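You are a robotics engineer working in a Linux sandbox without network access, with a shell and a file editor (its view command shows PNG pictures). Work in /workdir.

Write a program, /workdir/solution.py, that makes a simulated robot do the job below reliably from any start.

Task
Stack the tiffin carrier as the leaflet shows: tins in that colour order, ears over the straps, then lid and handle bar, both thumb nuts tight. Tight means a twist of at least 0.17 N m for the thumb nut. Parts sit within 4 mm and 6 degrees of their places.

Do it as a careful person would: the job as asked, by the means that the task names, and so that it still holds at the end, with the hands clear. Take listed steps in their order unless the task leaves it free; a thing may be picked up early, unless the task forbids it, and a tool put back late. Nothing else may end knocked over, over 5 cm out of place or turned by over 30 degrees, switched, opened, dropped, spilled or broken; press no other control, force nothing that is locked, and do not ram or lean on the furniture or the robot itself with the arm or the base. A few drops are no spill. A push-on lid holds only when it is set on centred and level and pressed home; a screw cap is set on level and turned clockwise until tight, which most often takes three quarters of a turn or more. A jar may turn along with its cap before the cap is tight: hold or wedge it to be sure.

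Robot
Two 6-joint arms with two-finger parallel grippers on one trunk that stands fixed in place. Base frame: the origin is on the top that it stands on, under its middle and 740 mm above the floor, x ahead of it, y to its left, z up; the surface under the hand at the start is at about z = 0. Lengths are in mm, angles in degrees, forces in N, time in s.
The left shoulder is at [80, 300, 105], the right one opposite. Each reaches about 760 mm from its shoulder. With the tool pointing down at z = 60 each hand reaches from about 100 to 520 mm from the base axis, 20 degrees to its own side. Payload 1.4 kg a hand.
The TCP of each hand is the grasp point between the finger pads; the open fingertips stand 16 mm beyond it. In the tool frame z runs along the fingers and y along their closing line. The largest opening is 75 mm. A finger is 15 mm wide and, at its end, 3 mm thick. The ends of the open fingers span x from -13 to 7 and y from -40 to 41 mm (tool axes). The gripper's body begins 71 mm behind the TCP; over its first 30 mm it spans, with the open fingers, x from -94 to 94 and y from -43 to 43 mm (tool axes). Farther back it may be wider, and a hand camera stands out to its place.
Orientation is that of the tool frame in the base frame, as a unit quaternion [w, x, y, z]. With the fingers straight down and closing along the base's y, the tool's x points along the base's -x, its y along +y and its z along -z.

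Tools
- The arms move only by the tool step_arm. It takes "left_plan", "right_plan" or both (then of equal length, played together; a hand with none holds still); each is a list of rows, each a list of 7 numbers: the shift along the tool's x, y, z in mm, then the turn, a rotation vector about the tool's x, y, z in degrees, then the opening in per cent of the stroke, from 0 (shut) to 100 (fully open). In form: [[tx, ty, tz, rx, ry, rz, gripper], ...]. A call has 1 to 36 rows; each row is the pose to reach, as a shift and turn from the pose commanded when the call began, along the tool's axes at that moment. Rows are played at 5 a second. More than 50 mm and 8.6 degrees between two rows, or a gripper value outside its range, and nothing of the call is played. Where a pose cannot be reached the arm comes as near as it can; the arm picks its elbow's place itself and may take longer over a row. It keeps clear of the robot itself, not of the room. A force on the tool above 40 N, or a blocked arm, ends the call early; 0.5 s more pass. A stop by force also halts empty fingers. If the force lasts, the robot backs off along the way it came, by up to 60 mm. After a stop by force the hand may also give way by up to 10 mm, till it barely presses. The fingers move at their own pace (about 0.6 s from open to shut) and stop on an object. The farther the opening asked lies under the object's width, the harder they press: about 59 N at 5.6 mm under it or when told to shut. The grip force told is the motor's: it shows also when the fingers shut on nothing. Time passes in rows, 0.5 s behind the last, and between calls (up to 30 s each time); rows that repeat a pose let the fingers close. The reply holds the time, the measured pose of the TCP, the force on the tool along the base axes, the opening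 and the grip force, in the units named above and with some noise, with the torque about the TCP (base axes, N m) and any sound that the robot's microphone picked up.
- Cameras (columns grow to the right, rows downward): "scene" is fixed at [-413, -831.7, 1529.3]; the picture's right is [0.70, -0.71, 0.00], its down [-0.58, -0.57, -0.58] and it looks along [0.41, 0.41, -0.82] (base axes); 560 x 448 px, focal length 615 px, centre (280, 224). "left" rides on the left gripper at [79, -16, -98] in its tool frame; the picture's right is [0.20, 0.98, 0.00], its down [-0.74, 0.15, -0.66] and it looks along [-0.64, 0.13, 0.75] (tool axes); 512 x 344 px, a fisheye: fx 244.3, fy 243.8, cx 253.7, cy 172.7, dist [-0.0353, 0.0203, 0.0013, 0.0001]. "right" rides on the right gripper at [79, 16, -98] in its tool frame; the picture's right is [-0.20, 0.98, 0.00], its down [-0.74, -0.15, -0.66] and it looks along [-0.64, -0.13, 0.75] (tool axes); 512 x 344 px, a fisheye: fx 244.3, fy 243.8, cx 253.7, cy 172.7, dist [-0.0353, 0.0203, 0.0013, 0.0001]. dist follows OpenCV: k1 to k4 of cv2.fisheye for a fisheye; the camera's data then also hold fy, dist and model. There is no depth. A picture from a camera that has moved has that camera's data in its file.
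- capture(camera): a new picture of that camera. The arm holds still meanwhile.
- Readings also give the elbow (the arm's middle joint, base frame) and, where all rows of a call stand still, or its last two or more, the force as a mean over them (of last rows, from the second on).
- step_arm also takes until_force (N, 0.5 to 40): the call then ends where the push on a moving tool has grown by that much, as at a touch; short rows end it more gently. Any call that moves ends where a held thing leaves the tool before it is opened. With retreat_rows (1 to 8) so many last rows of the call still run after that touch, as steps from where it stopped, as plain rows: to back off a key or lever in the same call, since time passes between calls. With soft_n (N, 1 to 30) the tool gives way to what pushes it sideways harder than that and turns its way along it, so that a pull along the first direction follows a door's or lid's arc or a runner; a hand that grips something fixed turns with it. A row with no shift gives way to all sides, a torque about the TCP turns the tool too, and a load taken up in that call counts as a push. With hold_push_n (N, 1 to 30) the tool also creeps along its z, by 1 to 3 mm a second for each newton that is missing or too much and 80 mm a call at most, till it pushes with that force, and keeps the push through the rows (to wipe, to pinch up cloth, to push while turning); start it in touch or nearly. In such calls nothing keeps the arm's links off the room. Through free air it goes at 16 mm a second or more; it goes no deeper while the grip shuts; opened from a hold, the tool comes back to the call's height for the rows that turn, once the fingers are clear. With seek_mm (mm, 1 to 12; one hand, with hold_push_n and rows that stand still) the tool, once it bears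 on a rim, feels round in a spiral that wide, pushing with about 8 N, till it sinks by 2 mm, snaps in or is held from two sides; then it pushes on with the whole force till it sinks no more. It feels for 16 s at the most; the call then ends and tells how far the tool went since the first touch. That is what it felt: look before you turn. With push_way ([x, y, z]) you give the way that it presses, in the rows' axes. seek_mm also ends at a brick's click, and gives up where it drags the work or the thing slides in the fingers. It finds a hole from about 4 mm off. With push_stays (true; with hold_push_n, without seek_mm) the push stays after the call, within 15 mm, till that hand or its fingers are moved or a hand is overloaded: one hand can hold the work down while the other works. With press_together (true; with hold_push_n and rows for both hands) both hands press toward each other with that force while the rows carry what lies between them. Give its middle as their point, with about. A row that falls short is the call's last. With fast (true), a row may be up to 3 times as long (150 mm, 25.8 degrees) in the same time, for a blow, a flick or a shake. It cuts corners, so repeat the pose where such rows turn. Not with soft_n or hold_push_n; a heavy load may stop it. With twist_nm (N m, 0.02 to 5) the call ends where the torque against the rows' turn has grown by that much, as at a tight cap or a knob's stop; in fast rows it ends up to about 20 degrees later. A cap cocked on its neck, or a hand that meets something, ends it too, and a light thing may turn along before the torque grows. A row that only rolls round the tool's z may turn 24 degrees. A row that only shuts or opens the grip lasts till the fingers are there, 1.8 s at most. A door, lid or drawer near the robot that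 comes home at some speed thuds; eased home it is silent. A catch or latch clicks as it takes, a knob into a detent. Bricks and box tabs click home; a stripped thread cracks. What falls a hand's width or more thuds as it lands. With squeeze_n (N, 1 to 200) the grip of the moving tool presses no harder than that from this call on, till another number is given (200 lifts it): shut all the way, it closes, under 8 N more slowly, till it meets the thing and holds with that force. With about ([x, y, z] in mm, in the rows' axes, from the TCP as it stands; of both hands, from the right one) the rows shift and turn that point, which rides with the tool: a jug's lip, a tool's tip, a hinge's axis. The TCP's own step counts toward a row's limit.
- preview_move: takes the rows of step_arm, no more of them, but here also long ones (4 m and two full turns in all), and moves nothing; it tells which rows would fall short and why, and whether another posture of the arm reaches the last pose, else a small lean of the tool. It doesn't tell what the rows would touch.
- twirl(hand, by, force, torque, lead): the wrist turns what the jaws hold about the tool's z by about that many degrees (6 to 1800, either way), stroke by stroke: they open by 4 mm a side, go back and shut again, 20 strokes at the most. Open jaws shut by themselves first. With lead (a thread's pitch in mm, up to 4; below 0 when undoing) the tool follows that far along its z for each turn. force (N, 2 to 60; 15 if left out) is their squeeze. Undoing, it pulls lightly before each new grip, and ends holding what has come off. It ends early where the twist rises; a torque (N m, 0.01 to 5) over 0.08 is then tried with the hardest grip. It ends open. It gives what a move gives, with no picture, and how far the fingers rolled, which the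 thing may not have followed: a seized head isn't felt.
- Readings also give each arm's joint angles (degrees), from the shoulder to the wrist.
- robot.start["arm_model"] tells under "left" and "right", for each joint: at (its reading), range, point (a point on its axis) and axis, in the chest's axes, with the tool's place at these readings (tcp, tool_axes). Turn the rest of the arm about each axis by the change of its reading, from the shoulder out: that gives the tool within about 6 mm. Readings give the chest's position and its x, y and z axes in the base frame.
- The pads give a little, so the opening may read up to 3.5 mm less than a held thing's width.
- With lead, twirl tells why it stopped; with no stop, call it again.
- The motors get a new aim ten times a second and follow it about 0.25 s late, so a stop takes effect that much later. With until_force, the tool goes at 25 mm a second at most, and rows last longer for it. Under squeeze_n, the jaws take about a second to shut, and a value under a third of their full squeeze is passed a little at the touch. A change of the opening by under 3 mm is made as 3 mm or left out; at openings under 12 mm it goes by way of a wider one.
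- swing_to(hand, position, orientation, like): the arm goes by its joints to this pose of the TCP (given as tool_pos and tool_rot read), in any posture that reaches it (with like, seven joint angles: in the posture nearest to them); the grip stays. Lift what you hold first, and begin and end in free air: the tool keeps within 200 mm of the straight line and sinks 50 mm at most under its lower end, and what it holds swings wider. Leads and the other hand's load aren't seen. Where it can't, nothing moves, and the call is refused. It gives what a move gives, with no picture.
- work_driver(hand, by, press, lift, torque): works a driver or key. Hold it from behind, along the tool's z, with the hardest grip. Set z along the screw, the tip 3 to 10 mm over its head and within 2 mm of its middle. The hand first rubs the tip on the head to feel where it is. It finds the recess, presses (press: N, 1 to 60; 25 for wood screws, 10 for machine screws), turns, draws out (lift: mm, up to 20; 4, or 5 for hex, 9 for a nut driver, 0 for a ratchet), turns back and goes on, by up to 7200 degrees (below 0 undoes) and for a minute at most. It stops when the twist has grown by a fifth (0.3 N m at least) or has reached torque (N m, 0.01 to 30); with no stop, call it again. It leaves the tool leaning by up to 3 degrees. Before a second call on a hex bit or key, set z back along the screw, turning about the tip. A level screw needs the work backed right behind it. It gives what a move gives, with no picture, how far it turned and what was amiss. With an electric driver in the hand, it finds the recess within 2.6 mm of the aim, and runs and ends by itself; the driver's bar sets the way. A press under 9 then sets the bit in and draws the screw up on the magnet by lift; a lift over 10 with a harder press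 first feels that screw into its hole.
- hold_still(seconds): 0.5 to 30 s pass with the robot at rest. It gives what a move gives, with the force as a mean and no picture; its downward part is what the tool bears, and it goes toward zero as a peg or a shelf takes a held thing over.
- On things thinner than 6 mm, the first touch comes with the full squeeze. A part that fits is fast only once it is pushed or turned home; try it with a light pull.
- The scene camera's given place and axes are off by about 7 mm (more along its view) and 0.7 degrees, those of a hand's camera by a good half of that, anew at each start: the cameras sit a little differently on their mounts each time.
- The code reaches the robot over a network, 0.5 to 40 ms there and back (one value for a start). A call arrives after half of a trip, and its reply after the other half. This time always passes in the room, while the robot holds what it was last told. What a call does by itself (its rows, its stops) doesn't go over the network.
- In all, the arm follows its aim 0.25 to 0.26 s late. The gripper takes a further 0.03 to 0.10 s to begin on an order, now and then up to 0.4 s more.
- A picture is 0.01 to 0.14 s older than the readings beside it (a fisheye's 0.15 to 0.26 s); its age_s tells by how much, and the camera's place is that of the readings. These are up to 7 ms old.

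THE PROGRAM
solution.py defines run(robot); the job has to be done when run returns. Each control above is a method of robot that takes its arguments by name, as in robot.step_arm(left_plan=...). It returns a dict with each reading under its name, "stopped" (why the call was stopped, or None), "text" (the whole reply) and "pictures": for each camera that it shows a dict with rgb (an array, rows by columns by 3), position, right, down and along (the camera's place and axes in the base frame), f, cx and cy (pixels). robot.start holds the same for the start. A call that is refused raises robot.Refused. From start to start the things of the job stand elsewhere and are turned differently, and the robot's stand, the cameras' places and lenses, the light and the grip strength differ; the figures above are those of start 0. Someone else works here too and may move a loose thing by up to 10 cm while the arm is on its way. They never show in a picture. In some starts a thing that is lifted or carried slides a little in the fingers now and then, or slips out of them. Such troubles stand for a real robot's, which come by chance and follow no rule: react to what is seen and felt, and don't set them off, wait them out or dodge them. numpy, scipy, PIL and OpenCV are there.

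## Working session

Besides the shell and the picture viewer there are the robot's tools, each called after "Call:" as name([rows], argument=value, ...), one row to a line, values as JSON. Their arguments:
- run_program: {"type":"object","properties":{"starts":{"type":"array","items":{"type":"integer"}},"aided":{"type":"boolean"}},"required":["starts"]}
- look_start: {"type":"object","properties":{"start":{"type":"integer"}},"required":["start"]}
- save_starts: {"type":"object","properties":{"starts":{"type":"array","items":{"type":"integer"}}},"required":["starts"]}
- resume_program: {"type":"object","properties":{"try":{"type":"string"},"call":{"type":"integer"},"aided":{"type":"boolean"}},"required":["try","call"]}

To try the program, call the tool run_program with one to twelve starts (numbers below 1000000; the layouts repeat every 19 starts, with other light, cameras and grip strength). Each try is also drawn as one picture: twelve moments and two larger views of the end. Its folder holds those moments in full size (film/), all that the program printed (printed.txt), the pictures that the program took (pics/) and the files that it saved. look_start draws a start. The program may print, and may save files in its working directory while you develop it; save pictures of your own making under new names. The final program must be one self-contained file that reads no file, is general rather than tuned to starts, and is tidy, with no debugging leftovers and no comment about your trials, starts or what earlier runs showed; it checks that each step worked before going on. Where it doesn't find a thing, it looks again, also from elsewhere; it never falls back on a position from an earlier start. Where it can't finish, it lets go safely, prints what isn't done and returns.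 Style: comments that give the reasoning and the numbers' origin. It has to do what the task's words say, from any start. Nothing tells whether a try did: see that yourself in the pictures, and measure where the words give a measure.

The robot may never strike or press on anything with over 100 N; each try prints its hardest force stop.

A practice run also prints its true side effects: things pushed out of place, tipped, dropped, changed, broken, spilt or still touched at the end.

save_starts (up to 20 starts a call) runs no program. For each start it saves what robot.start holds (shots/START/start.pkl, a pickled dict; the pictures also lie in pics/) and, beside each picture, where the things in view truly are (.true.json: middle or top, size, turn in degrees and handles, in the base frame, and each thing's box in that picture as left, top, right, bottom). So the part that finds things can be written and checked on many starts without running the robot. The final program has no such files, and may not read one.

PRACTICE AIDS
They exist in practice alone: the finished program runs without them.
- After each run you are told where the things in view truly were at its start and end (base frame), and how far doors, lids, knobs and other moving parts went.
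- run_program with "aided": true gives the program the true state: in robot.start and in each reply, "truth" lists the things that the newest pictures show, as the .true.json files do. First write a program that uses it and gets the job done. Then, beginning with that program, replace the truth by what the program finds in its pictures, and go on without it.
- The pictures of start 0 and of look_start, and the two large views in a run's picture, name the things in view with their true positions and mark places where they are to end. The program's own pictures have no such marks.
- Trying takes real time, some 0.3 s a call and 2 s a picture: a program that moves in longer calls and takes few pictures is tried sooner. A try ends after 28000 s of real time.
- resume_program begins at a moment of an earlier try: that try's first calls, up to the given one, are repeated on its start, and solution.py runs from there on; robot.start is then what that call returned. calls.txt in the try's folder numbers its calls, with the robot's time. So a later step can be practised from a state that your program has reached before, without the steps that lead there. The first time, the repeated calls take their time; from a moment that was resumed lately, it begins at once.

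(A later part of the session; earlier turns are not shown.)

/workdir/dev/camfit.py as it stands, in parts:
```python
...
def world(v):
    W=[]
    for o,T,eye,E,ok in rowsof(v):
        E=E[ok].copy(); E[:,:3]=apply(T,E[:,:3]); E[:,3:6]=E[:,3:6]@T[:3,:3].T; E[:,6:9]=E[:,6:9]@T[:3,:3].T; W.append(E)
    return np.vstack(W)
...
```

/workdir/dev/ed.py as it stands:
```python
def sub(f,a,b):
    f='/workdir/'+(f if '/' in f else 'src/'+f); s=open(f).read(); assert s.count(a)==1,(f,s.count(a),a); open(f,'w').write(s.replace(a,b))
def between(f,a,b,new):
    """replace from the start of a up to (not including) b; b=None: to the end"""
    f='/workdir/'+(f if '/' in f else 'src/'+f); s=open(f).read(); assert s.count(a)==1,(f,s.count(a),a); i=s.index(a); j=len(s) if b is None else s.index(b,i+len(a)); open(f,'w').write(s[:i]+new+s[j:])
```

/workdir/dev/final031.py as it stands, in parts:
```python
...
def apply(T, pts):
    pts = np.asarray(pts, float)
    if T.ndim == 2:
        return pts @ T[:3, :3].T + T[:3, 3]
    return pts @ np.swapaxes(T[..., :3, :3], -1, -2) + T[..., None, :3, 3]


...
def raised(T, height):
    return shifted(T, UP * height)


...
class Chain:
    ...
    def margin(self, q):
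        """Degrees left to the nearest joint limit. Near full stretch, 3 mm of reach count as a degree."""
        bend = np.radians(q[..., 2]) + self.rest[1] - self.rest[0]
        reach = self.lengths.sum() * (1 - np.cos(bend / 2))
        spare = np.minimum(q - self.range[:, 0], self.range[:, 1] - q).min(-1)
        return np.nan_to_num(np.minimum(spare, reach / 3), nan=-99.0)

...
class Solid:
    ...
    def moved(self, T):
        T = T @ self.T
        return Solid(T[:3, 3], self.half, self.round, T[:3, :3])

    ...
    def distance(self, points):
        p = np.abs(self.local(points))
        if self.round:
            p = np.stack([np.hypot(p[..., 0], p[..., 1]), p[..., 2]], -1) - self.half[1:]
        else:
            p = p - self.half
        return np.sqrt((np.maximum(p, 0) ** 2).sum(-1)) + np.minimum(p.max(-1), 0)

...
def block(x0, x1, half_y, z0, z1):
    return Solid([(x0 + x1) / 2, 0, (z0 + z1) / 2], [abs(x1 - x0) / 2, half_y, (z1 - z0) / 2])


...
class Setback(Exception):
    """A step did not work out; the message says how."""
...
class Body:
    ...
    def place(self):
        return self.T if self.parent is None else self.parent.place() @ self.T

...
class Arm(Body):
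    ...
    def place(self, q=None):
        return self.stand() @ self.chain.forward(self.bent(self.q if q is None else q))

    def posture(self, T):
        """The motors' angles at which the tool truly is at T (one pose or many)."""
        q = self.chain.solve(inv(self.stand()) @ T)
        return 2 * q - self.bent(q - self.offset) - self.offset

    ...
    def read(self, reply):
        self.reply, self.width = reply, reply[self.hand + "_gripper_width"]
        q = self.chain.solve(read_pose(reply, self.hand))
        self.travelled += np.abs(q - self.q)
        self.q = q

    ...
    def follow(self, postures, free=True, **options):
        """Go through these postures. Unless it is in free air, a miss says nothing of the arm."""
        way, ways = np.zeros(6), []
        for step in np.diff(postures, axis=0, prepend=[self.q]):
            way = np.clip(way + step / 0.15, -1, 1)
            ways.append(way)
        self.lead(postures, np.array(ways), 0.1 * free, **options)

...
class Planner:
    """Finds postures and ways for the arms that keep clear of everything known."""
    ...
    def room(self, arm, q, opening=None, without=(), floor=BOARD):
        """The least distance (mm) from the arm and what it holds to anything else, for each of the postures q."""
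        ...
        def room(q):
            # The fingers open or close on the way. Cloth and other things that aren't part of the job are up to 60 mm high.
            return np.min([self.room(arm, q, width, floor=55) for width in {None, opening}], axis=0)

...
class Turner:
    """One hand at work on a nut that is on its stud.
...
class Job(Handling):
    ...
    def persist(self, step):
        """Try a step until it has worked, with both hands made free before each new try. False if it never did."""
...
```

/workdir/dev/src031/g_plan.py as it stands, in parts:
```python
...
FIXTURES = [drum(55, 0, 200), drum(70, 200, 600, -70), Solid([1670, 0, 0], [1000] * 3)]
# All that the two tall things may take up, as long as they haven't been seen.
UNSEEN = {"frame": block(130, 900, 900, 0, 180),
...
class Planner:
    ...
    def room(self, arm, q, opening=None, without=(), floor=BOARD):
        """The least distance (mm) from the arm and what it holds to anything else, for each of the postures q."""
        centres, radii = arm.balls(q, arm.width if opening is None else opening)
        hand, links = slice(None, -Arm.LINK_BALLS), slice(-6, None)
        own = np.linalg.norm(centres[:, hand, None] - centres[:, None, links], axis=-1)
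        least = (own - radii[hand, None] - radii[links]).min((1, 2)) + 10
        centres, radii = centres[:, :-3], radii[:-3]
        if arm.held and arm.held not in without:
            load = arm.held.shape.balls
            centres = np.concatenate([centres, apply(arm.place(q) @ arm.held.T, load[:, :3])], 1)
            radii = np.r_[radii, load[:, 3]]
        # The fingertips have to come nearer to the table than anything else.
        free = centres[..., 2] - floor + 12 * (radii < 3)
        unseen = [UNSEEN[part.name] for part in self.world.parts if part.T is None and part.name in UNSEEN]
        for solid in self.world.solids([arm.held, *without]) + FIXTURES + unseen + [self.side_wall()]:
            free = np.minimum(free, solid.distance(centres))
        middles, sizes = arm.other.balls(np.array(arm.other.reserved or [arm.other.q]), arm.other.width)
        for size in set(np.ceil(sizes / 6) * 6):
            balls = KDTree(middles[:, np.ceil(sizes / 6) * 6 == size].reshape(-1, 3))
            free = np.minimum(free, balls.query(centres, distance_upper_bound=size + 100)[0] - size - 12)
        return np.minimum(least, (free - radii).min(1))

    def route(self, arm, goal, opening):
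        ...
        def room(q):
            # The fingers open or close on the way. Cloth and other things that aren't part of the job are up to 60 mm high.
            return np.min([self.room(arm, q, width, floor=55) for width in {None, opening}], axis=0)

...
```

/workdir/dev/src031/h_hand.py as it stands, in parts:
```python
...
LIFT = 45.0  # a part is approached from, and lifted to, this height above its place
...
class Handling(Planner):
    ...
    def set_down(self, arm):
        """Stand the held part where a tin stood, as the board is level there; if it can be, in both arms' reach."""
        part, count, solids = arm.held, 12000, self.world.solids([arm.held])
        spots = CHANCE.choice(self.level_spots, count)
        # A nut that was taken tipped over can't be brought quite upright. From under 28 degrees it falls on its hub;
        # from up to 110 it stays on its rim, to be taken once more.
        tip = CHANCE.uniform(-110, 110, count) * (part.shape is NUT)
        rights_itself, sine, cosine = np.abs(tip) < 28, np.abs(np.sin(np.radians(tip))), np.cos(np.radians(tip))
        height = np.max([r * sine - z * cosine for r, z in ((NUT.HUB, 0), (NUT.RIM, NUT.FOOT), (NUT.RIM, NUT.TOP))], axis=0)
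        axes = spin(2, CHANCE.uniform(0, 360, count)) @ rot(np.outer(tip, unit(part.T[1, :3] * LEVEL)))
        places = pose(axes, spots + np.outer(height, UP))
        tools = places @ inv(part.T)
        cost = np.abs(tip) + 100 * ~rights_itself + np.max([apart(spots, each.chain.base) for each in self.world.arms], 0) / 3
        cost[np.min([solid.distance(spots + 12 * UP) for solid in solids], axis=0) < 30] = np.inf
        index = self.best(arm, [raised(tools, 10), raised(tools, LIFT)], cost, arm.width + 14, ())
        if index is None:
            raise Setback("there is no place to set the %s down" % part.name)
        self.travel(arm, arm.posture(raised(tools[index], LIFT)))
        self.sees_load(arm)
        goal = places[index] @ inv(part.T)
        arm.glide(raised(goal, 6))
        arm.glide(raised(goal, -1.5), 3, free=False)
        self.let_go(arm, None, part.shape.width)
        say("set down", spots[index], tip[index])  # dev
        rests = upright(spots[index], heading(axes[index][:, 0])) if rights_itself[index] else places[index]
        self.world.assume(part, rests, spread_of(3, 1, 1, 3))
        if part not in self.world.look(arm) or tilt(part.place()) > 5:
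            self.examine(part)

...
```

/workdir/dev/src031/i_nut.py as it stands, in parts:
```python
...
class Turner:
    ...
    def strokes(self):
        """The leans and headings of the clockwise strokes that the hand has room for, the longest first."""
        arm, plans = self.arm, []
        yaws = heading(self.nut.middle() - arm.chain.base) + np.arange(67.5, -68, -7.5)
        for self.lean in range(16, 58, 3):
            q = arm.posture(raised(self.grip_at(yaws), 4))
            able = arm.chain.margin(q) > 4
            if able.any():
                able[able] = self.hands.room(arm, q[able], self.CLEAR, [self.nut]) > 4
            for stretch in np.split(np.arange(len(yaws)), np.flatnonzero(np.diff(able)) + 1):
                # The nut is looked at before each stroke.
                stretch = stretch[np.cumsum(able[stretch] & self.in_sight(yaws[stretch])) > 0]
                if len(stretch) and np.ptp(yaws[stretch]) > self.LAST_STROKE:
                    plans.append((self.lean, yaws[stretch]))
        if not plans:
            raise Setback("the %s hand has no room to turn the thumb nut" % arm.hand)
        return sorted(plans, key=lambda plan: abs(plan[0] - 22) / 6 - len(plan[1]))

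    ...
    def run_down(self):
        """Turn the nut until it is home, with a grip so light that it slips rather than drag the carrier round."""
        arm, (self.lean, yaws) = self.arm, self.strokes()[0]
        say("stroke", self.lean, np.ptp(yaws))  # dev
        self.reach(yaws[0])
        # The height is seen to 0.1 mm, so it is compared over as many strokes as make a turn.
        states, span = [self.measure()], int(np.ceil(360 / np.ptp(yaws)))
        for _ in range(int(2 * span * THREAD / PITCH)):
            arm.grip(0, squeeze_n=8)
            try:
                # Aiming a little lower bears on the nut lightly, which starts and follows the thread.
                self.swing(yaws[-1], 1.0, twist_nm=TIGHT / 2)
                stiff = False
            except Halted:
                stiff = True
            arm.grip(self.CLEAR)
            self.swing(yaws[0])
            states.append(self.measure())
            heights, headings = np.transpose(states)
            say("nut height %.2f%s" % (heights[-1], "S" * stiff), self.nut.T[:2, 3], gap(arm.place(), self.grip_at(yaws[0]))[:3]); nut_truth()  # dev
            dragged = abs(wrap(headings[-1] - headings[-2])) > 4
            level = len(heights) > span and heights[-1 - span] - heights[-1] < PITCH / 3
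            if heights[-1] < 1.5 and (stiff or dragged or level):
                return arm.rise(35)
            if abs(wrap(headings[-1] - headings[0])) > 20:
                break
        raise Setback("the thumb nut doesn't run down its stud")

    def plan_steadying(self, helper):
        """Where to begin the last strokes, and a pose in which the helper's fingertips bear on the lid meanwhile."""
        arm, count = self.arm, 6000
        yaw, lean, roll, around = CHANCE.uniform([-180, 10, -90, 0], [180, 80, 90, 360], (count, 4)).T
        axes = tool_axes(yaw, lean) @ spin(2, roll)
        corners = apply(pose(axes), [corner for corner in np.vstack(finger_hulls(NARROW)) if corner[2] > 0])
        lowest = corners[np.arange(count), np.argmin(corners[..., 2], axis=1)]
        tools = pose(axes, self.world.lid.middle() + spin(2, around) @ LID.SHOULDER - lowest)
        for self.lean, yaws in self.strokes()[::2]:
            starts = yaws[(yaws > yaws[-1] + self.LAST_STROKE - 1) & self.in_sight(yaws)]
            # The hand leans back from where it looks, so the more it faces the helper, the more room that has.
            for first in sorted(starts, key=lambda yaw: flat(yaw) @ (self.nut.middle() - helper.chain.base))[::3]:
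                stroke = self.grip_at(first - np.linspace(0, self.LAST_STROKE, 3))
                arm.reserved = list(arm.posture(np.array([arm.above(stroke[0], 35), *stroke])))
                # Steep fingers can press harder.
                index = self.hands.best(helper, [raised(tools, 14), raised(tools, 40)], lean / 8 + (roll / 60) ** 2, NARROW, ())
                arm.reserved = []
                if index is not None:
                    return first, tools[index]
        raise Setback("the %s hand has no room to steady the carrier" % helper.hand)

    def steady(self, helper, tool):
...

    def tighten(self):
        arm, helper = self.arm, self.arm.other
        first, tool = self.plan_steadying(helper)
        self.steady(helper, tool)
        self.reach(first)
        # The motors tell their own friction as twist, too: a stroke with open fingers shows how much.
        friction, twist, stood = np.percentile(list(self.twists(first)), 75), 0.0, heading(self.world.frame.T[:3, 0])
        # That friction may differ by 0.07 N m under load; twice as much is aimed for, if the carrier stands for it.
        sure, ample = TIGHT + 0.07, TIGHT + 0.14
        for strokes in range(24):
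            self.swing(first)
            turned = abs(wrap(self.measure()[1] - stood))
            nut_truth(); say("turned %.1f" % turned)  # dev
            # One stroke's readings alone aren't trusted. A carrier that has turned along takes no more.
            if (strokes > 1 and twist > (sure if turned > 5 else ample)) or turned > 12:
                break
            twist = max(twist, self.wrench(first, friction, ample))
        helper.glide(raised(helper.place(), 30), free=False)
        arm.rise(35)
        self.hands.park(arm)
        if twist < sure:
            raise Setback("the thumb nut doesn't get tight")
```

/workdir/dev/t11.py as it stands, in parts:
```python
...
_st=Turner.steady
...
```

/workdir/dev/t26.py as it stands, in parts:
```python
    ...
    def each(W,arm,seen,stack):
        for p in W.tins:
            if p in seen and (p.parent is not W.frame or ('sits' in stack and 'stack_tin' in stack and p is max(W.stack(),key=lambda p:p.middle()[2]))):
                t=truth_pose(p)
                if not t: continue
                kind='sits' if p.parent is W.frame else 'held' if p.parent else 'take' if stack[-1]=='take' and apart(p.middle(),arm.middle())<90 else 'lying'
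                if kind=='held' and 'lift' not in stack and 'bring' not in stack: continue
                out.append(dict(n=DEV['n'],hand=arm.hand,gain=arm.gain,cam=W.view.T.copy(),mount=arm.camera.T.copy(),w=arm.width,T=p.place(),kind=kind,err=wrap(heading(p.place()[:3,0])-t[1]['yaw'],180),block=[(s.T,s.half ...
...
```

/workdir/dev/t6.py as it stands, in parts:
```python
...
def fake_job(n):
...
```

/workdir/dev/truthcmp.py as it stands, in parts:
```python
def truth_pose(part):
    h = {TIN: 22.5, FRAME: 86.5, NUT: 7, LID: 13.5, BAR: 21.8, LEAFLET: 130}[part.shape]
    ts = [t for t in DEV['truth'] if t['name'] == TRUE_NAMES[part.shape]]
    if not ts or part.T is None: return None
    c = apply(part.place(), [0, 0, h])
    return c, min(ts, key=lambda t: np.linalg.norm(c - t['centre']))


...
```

```bash
cd /workdir && export OMP_NUM_THREADS=1 OPENBLAS_NUM_THREADS=1 && sed -n 1,75p src/b_shapes.py; cat dev/t16.py
```

```text
# ---------------------------------------------------------------- shapes

BOTH = (-1, 1)

# What sets the inner side of an edge apart from its outer side.
ANY, DARK, LIGHT, STEEL, GREEN, BRASS = range(6)


class Solid:
    """A box, or with round_ a cylinder along its z: it hides what is behind it and is kept clear of."""

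    def __init__(self, centre, half, round_=False, axes=None):
        self.T, self.half, self.round = pose(axes, centre), np.array(half, float), round_

    def moved(self, T):
        T = T @ self.T
        return Solid(T[:3, 3], self.half, self.round, T[:3, :3])

    def local(self, points):
        return (points - self.T[:3, 3]) @ self.T[:3, :3]

    def distance(self, points):
        p = np.abs(self.local(points))
        if self.round:
            p = np.stack([np.hypot(p[..., 0], p[..., 1]), p[..., 2]], -1) - self.half[1:]
        else:
            p = p - self.half
        return np.sqrt((np.maximum(p, 0) ** 2).sum(-1)) + np.minimum(p.max(-1), 0)

    def hides(self, eye, points, grow):
        """Whether the lines of sight from eye to points pass through the solid, grown by so much."""
        o, half = self.local(eye), self.half + grow
        d = self.local(points) - o + 1e-9
        near, far = (-np.sign(d) * half - o) / d, (np.sign(d) * half - o) / d
        if self.round:
            a, b = (d[..., :2] ** 2).sum(-1), d[..., :2] @ o[:2]
            room = b * b - a * (o[:2] @ o[:2] - half[0] ** 2)
            root = np.sign(room) * np.sqrt(np.abs(room))
            near[..., :2], far[..., :2] = ((-b - root) / a)[..., None], ((-b + root) / a)[..., None]
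        return np.maximum(near.max(-1), 0) < np.minimum(far.min(-1), 1)


class Hull:
    """The convex body round some corners; it only hides."""

    def __init__(self, corners):
        self.faces = ConvexHull(corners).equations

    def hides(self, eye, points, grow):
        outward = (points - eye) @ self.faces[:, :3].T + 1e-9
        crossing = (grow - self.faces @ [*eye, 1]) / outward
        return np.where(outward < 0, crossing, 0).max(-1, initial=0) < np.where(outward > 0, crossing, 1).min(-1, initial=1)


def block(x0, x1, half_y, z0, z1):
    return Solid([(x0 + x1) / 2, 0, (z0 + z1) / 2], [abs(x1 - x0) / 2, half_y, (z1 - z0) / 2])


def drum(radius, z0, z1, x=0.0):
    return Solid([x, 0, (z0 + z1) / 2], [radius, radius, (z1 - z0) / 2], True)


def beads(points, radius):
    """Balls as rows of x, y, z and radius: what moves is checked against solids in this form."""
    return np.c_[points, np.full(len(points), radius)]


def edges(points, along, outward, kind):
    """Samples of an edge as rows: place (3), direction (3), the way off the part (3), kind."""
    rows = np.empty((len(points), 10))
    rows[:, :3], rows[:, 3:6], rows[:, 6:9], rows[:, 9] = points, along, outward, kind
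    return rows

# dry run in which every first and second offer misses
import sys
args=sys.argv[1:]; sys.argv=sys.argv[:1]
exec(open('/workdir/dev/t11.py').read())
_o=Job.offer; cnt=[0]
def offer(s,target,points,play):
    both=s.both_cameras; T=_o(s,target,points,play); cnt[0]+=1
    if cnt[0]%3==2:
        P=apply(s.world.frame.place()@target,points); l,r=s.left.camera.middle(),s.right.camera.middle()
        p=min(P,key=lambda p:np.linalg.norm(s.left.lens.pixels(apply(inv(s.left.camera.place()),p))-s.left.lens.centre))
        print(' %s:%s'%(s.right.held.name[-3:],'%.0f/%.0f/%.0f'%(np.linalg.norm(l-p),np.degrees(np.arcsin(unit(l-p)[2])),np.degrees(np.arccos(unit(l-p)@unit(r-p)))) if both else 'NONE'),end='')
    return T if cnt[0]%3==0 else raised(T,5.5)
Job.offer=offer
for n in map(int,args):
    job=fake_job(n); t=time.process_time(); say('=====',n)
    steps=job.steps()[2:-2]
    while steps and job.persist(steps[0][1]): steps.pop(0)
    print(' |',n,[s[0] for s in steps][:1],'%.0fs cpu'%(time.process_time()-t),flush=True)
```

```bash
cd /workdir && export OMP_NUM_THREADS=1 OPENBLAS_NUM_THREADS=1 && python3 - <<'E'
exec(open('dev/ed.py').read())
sub('g_plan.py','''# All that the two tall''','''# An arm's foot, 72 by 200 mm, is in the way all over its plate; 20 mm more allow for the readings' error.
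FOOT = block(-56, 56, 122, 0, 70)
# All that the two tall''')
between('g_plan.py','''        centres, radii = centres[:, :-3], radii[:-3]''','''        unseen = [''','''        for foot in (FOOT.moved(each.parent.T) for each in self.world.arms):
            least = np.minimum(least, (foot.distance(centres[:, hand]) - radii[hand]).min(1))
        centres, radii = centres[:, :-3], radii[:-3]
        # The fingertips and the load have to come nearer to the table than anything else.
        low = radii < 3
        if arm.held and arm.held not in without:
            load = arm.held.shape.balls
            centres = np.concatenate([centres, apply(arm.place(q) @ arm.held.T, load[:, :3])], 1)
            radii, low = np.r_[radii, load[:, 3]], np.r_[low, np.ones(len(load))]
        free = centres[..., 2] - floor + 12 * low
''')
sub('h_hand.py','[raised(tools, 10), raised(tools, LIFT)]','[raised(tools, 2), raised(tools, LIFT)]')
sub('g_plan.py','floor=55','floor=60')
E
cat dev/t11.py; ls shots | sort -n | tr '\n' ' '
```

```text
# dry run of the whole job on the kinematic fake
__name__='x'
exec(open('/workdir/dev/t6.py').read())
_s=Turner.measure
def see_nut(s,**k): s.nut.T[2,3]=max(NUT_SEAT,s.nut.T[2,3]-3); return _s(s,**k)
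Turner.measure=see_nut
_w=Turner.twists
def twists(s,*a):
    for t in _w(s,*a): yield 1.0*(s.arm.opening==0)
Turner.twists=twists
_l=Handling.let_go
def let_go(s,*a): _l(s,*a); DEV['w']=0
Handling.let_go=let_go
_lo=Job.lower
def lower(s,seat):
    p=s.right.held; s.right.glide(s.tool_at(seat)); s.let_go(s.right,s.world.frame,p.shape.width); p.T=seat.copy(); assert s.sits(p,seat)
Job.lower=lower
_st=Turner.steady
def steady(s,h,t): print('   ',s.arm.hand,'lean',s.lean,'helper lean %.0f'%(180-tilt(t)),end=''); _st(s,h,t); h.follow(h.posture(t)[None])
Turner.steady=steady; Arm.press=lambda s,f: None
for n in map(int,sys.argv[1:]):
    job=fake_job(n); t=time.process_time(); say('=====',n)
    steps=job.steps()[2:]
    while steps and job.persist(steps[0][1]): steps.pop(0)
    print(n,[s[0] for s in steps][:1],job.persist(job.stand_back),'%.0fs cpu, %.0fs sim'%(time.process_time()-t,job.right.robot.t),flush=True)
0 1 2 3 4 5 6 7 8 9 10 11 12 13 14 15 16 17 18 19 
```

```bash
cd /workdir && export OMP_NUM_THREADS=1 OPENBLAS_NUM_THREADS=1 && cat > dev/t30.py <<'E'
# dry run that reports each set-down
import sys
args=sys.argv[1:]; sys.argv=sys.argv[:1]
exec(open('/workdir/dev/t11.py').read())
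_say=say
def say(*a):
    if a[0]=='set down': print(' down(%.0f,%.0f tip %.0f)'%(*a[1][:2],a[2]),end='')
Turner.steady=lambda s,h,t:(_st(s,h,t),h.follow(h.posture(t)[None]))
for n in map(int,args):
    job=fake_job(n); t=time.process_time()
    steps=job.steps()[2:]
    while steps and job.persist(steps[0][1]): steps.pop(0)
    print(' |',n,[s[0] for s in steps][:1],job.persist(job.stand_back),'%.0fs cpu'%(time.process_time()-t),flush=True)
E
python3 dev/t30.py 0 1 2 3 4 5 6 7 8 9 > /tmp/o1 2>&1 & python3 dev/t30.py 10 11 12 13 14 15 16 17 18 > /tmp/o2 2>&1; wait; cat /tmp/o1 /tmp/o2
```

```text
 down(236,26 tip 0)Traceback (most recent call last):
  File "/workdir/dev/t30.py", line 12, in <module>
    while steps and job.persist(steps[0][1]): steps.pop(0)
                    ~~~~~~~~~~~^^^^^^^^^^^^^
  File "/workdir/src/j_job.py", line 284, in persist
    step()
    ~~~~^^
  File "/workdir/src/j_job.py", line 268, in tighten
    Turner(self, self.left if on_left else self.right, nut).tighten()
    ~~~~~~~~~~~~~~~~~~~~~~~~~~~~~~~~~~~~~~~~~~~~~~~~~~~~~~~~~~~~~~~^^
  File "/workdir/src/i_nut.py", line 162, in tighten
    self.steady(helper, tool)
    ~~~~~~~~~~~^^^^^^^^^^^^^^
  File "/workdir/dev/t30.py", line 8, in <lambda>
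    Turner.steady=lambda s,h,t:(_st(s,h,t),h.follow(h.posture(t)[None]))
                                ~~~^^^^^^^
  File "/workdir/src/i_nut.py", line 132, in steady
    feel(helper, "press"); say(helper.middle() - tool[:3, 3], "lean", 180 - tilt(tool))  # dev
                           ~~~^^^^^^^^^^^^^^^^^^^^^^^^^^^^^^^^^^^^^^^^^^^^^^^^^^^^^^^^^
  File "/workdir/dev/t30.py", line 7, in say
    if a[0]=='set down': print(' down(%.0f,%.0f tip %.0f)'%(*a[1][:2],a[2]),end='')
       ^^^^^^^^^^^^^^^^
ValueError: The truth value of an array with more than one element is ambiguous. Use a.any() or a.all()
 down(236,154 tip -1) down(236,154 tip -0)Traceback (most recent call last):
  File "/workdir/dev/t30.py", line 12, in <module>
    while steps and job.persist(steps[0][1]): steps.pop(0)
                    ~~~~~~~~~~~^^^^^^^^^^^^^
  File "/workdir/src/j_job.py", line 284, in persist
    step()
    ~~~~^^
  File "/workdir/src/j_job.py", line 268, in tighten
    Turner(self, self.left if on_left else self.right, nut).tighten()
    ~~~~~~~~~~~~~~~~~~~~~~~~~~~~~~~~~~~~~~~~~~~~~~~~~~~~~~~~~~~~~~~^^
  File "/workdir/src/i_nut.py", line 162, in tighten
    self.steady(helper, tool)
    ~~~~~~~~~~~^^^^^^^^^^^^^^
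  File "/workdir/dev/t30.py", line 8, in <lambda>
    Turner.steady=lambda s,h,t:(_st(s,h,t),h.follow(h.posture(t)[None]))
                                ~~~^^^^^^^
  File "/workdir/src/i_nut.py", line 132, in steady
    feel(helper, "press"); say(helper.middle() - tool[:3, 3], "lean", 180 - tilt(tool))  # dev
                           ~~~^^^^^^^^^^^^^^^^^^^^^^^^^^^^^^^^^^^^^^^^^^^^^^^^^^^^^^^^^
  File "/workdir/dev/t30.py", line 7, in say
    if a[0]=='set down': print(' down(%.0f,%.0f tip %.0f)'%(*a[1][:2],a[2]),end='')
       ^^^^^^^^^^^^^^^^
ValueError: The truth value of an array with more than one element is ambiguous. Use a.any() or a.all()
```

```bash
cd /workdir && export OMP_NUM_THREADS=1 OPENBLAS_NUM_THREADS=1 && sed -i "s/if a\[0\]=='set down'/if str(a[0])=='set down'/" dev/t30.py
python3 dev/t30.py 0 1 2 3 4 5 6 7 8 9 > /tmp/o1 2>&1 & python3 dev/t30.py 10 11 12 13 14 15 16 17 18 > /tmp/o2 2>&1; wait; cat /tmp/o1 /tmp/o2; grep -ah "set down" runs/030*/dev.txt | awk '{printf "%s ", $NF}' | cut -c1-600
```

```text
 down(236,26 tip 0) | 0 [] True 19s cpu
 down(192,18 tip -0) down(192,18 tip 18) | 1 [] True 20s cpu
 down(240,159 tip 1) down(240,159 tip 0) | 2 [] True 18s cpu
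 down(251,63 tip -0) | 3 [] True 20s cpu
 down(242,62 tip 0) down(242,62 tip 21) | 4 [] True 21s cpu
 | 5 [] True 20s cpu
 down(232,3 tip -0) | 6 [] True 24s cpu
 down(253,5 tip 0) down(253,5 tip -0)Setback: the left hand has no room to turn the thumb nut.
Setback: the left hand has no room to turn the thumb nut.
 | 7 [] True 24s cpu
 down(271,158 tip 0) down(271,158 tip -0) | 8 [] True 20s cpu
 down(277,150 tip 0) down(277,150 tip -0) | 9 [] True 21s cpu
 down(236,154 tip -1) down(236,154 tip -0) | 10 [] True 19s cpu
 down(227,50 tip 0) | 11 [] True 21s cpu
 down(273,132 tip 0)Setback: the right hand can't take the thumb nut where it lies.
 down(273,132 tip 0) | 12 [] True 24s cpu
 down(175,76 tip 18) | 13 [] True 20s cpu
 down(245,167 tip 0) down(245,167 tip 28) down(245,167 tip -0) | 14 [] True 21s cpu
 down(228,91 tip -0) | 15 [] True 21s cpu
 down(256,69 tip -0) | 16 [] True 20s cpu
 down(275,62 tip -0) | 17 [] True 20s cpu
 down(189,66 tip 0) | 18 [] True 20s cpu
0.0 0.014565933579802959 10.071194616184926 -0.015599305194953672 0.035028706589883996 -0.0 10.784750314664052 -0.08630790549943868 0.1522992934230274 -0.29196699299350826 -0.09356960995089025 -0.13385661245514768 0.07380728372577039 0.0 0.07380728372577039 24.2142935130922 0.10191631638649312 -0.12807628787724923 
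```

```bash
cd /workdir && export OMP_NUM_THREADS=1 OPENBLAS_NUM_THREADS=1 && python3 - <<'E'
exec(open('dev/ed.py').read())
sub('i_nut.py','''        if not plans:
            raise Setback("the %s hand has no room to turn the thumb nut" % arm.hand)
''','')
sub('i_nut.py','''        arm, (self.lean, yaws) = self.arm, self.strokes()[0]
''','''        arm, plans = self.arm, self.strokes()
        if not plans:
            raise Setback("the %s hand has no room to turn the thumb nut" % arm.hand)
        self.lean, yaws = plans[0]
''')
sub('i_nut.py','''    def plan_steadying(self, helper):
        """Where to begin the last strokes, and a pose in which the helper's fingertips bear on the lid meanwhile."""
        arm, count = self.arm, 6000''','''    def plan_steadying(self):
        """Where to begin the last strokes, and a pose in which the other hand bears on the lid meanwhile; or None."""
        arm, helper, count = self.arm, self.arm.other, 6000''')
sub('i_nut.py','''        raise Setback("the %s hand has no room to steady the carrier" % helper.hand)
''','''        return None
''')
sub('i_nut.py','''    def tighten(self):
        arm, helper = self.arm, self.arm.other
        first, tool = self.plan_steadying(helper)
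''','''    def tighten(self, first, tool):
        """Turn the nut with the hardest grip, while the other hand steadies the carrier, until the twist is enough."""
        arm, helper = self.arm, self.arm.other
''')
sub('j_job.py','''        Turner(self, self.left if on_left else self.right, nut).tighten()
''','''        for arm in (self.left, self.right) if on_left else (self.right, self.left):
            turner = Turner(self, arm, nut)
            plan = turner.plan_steadying()
            if plan:
                return turner.tighten(*plan)
        raise Setback("the hands have no room to tighten the thumb nut")
''')
E
python3 dev/t30.py 7 8 > /tmp/o1 2>&1 & python3 dev/t30.py 12 14 > /tmp/o2 2>&1; wait; cat /tmp/o1 /tmp/o2; echo "x 0" > dev/resume.txt; dev/build.sh dev/events.py dev/truthcmp.py dev/y2.py; cp solution.py dev/sol034.py; cp -r src dev/src034; df -h /workdir | tail -1; du -sh runs
```

```text
 down(253,5 tip 0) down(253,5 tip 0) | 7 [] True 23s cpu
 down(271,158 tip -0) down(271,158 tip -0) | 8 [] True 17s cpu
 down(273,132 tip -0) down(273,132 tip 0) down(273,132 tip -0) | 12 [] True 21s cpu
 down(245,167 tip -0) down(245,167 tip 28) down(245,167 tip -0) | 14 [] True 23s cpu
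2581 solution.py
/dev/vda        252G   15G   67G  18% /
12G	runs
```

```bash
cd /workdir && export OMP_NUM_THREADS=1 OPENBLAS_NUM_THREADS=1 && cat > dev/t31.py <<'E'
# dry run that reports how many sampled holds are feasible
import sys
args=sys.argv[1:]; sys.argv=sys.argv[:1]
exec(open('/workdir/dev/t11.py').read())
_b=Planner.best
def best(s,arm,stations,cost,opening,without):
    q=arm.posture(np.array(stations)); able=np.flatnonzero((arm.chain.margin(q).min(0)>4)&np.isfinite(cost)); sub=able[:300]
    ok=(np.min([s.room(arm,st[sub],opening,without) for st in q],axis=0)>3).mean()*len(able) if len(able) else 0
    print(' %s%s:%d/%d'%(arm.hand[0],(without[0].name.split()[-1] if len(without) else 'DOWN'),ok,len(able)),end='')
    return _b(s,arm,stations,cost,opening,without)
Planner.best=best
for n in map(int,args):
    job=fake_job(n)
    steps=job.steps()[2:-2]
    while steps and job.persist(steps[0][1]): steps.pop(0)
    print(' |',n,[s[0] for s in steps][:1],flush=True)
E
python3 dev/t31.py 0 1 2 3 4 5 6 7 8 9 > /tmp/o1 2>&1 & python3 dev/t31.py 10 11 12 13 14 15 16 17 18 > /tmp/o2 2>&1; wait; cat /tmp/o1 /tmp/o2
```

```text
 rtin:74/319 rtin:93/326 rtin:142/303 rtin:118/305 rtin:173/250 rtin:204/270 rlid:369/450 rlid:379/472 rbar:93/93 rbar:104/104 rnut:146/146 rnut:137/137 rnut:0/0 lnut:1471/2552 lDOWN:1425/2275 rnut:473/473 rnut:508/510 | 0 []
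 rtin:315/520 rtin:320/522 rtin:294/465 rtin:315/496 rtin:298/409 rtin:321/410 rlid:285/448 rlid:296/444 rbar:4/4 rbar:4/4 lnut:915/3156 lDOWN:1401/2375 rnut:201/248 rnut:221/279 lnut:567/2050 lDOWN:1442/2122 rnut:400/479 rnut:438/537 | 1 []
 rtin:464/718 rtin:415/705 rtin:281/461 rtin:319/496 rtin:30/67 rtin:24/79 rlid:250/386 rlid:218/342 rbar:1/1 rbar:1/1 rnut:0/0 lnut:1874/3073 lDOWN:1661/2739 rnut:83/101 rnut:87/111 rnut:0/0 lnut:1623/2676 lDOWN:1578/2770 rnut:328/370 rnut:335/389 | 2 []
 rtin:399/674 rtin:386/667 rtin:412/618 rtin:413/591 rtin:205/406 rtin:210/411 rlid:189/350 rlid:205/372 rbar:244/244 rbar:231/231 lnut:924/3048 lDOWN:1541/2408 rnut:126/126 rnut:114/114 rnut:12/12 rnut:16/16 | 3 []
 rtin:333/530 rtin:331/523 rtin:296/445 rtin:287/463 rtin:214/288 rtin:179/241 rlid:367/467 rlid:384/485 rbar:0/0 lbar:3705/3705 lDOWN:4812/4812 rbar:172/235 rbar:179/245 lnut:653/2000 lDOWN:1632/2299 rnut:256/281 rnut:233/263 rnut:125/125 rnut:122/122 | 4 []
 rtin:93/293 rtin:93/274 rtin:159/354 rtin:159/371 rtin:154/275 rtin:164/298 rlid:289/460 rlid:272/428 rbar:167/167 rbar:187/187 rnut:201/201 rnut:175/175 rnut:107/107 rnut:99/99 | 5 []
 rtin:81/295 rtin:74/335 rtin:114/292 rtin:114/288 rtin:203/254 rtin:201/251 rlid:305/433 rlid:302/440 rbar:224/224 rbar:211/211 lnut:801/3043 lDOWN:1452/2234 rnut:444/488 rnut:424/467 rnut:62/62 rnut:42/42 | 6 []
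 rtin:315/587 rtin:361/670 rtin:398/581 rtin:418/609 rtin:318/493 rtin:404/542 rlid:335/409 rlid:330/415 rbar:333/333 rbar:344/344 lnut:577/2840 lDOWN:1281/2160 rnut:171/171 rnut:134/134 lnut:553/2768 lDOWN:1304/2223 rnut:557/557 rnut:593/593 | 7 []
 rtin:295/524 rtin:324/566 rtin:221/339 rtin:224/347 rtin:50/111 rtin:43/110 rlid:314/379 rlid:336/402 rbar:5/5 rbar:4/4 lnut:655/2429 lDOWN:1705/2796 rnut:94/105 rnut:120/138 rnut:0/0 lnut:1683/2686 lDOWN:1670/2799 rnut:304/331 rnut:292/324 | 8 []
 rtin:293/459 rtin:286/512 rtin:190/285 rtin:182/271 rtin:70/70 rtin:50/50 rlid:347/432 rlid:335/451 rbar:11/11 rbar:10/10 rnut:0/0 lnut:1937/3059 lDOWN:1792/2757 rnut:147/169 rnut:146/164 rnut:0/0 lnut:1684/2618 lDOWN:1763/2845 rnut:343/376 rnut:310/334 | 9 []
 rtin:316/542 rtin:328/550 rtin:261/443 rtin:255/426 rtin:54/125 rtin:58/135 rlid:222/319 rlid:205/307 rbar:10/10 rbar:10/10 rnut:0/0 lnut:2105/3112 lDOWN:1507/2809 rnut:61/66 rnut:74/78 rnut:0/0 lnut:1389/2467 lDOWN:1405/2830 rnut:347/379 rnut:340/366 | 10 []
 rtin:80/267 rtin:92/295 rtin:90/239 rtin:92/242 rtin:112/186 rtin:138/206 rlid:226/371 rlid:223/408 rbar:237/237 rbar:266/266 rnut:112/117 rnut:127/133 lnut:1859/3225 lDOWN:1447/2570 rnut:445/466 rnut:467/480 | 11 []
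 rtin:256/458 rtin:268/458 rtin:209/320 rtin:177/286 rtin:7/149 rtin:9/114 rlid:233/348 rlid:273/366 rbar:0/0 lbar:1816/1816 lDOWN:4566/4824 rbar:71/172 rbar:80/184 rnut:2/2 rnut:2/2 rnut:0/0 lnut:1993/2976 lDOWN:1402/2697 rnut:325/374 rnut:309/371 | 12 []
 rtin:496/913 rtin:489/901 rtin:399/722 rtin:355/711 rtin:435/573 rtin:409/537 rlid:233/429 rlid:232/420 rbar:253/253 rbar:268/268 rnut:47/47 rnut:35/35 lnut:524/2184 lDOWN:1466/2327 rnut:388/474 rnut:355/443 | 13 []
 rtin:168/359 rtin:151/359 rtin:164/272 rtin:197/320 rtin:115/141 rtin:151/178 rlid:276/357 rlid:276/358 rbar:0/0 lbar:2385/2385 lDOWN:4625/4785 rbar:376/376 rbar:345/345 lnut:509/2036 lDOWN:1537/2306 rnut:150/169 rnut:149/165 rnut:0/0 lnut:1883/2883 lDOWN:1772/2988 rnut:282/313 rnut:291/319 | 14 []
 rtin:161/418 rtin:181/403 rtin:237/392 rtin:237/402 rtin:314/390 rtin:311/386 rlid:329/460 rlid:291/416 rbar:102/102 rbar:75/75 rnut:5/5 rnut:5/5 rnut:0/0 lnut:1704/2779 lDOWN:1526/2663 rnut:466/470 rnut:479/493 | 15 []
 rtin:467/830 rtin:468/851 rtin:474/684 rtin:422/696 rtin:347/383 rtin:391/432 rlid:289/421 rlid:289/428 rbar:225/225 rbar:217/217 rnut:49/49 rnut:56/56 rnut:0/0 lnut:1587/2533 lDOWN:1571/2418 rnut:420/437 rnut:357/379 | 16 []
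 rtin:157/335 rtin:154/347 rtin:159/315 rtin:161/280 rtin:160/281 rtin:181/295 rlid:297/448 rlid:297/431 rbar:21/21 rbar:20/20 lnut:808/3072 lDOWN:1342/2262 rnut:381/391 rnut:344/353 rnut:2/2 rnut:1/1 | 17 []
 rtin:112/349 rtin:155/386 rtin:107/307 rtin:94/284 rtin:188/306 rtin:205/297 rlid:283/428 rlid:325/456 rbar:270/270 rbar:237/237 lnut:748/3254 lDOWN:1313/2627 rnut:376/438 rnut:326/384 rnut:26/26 rnut:12/12 | 18 []
```

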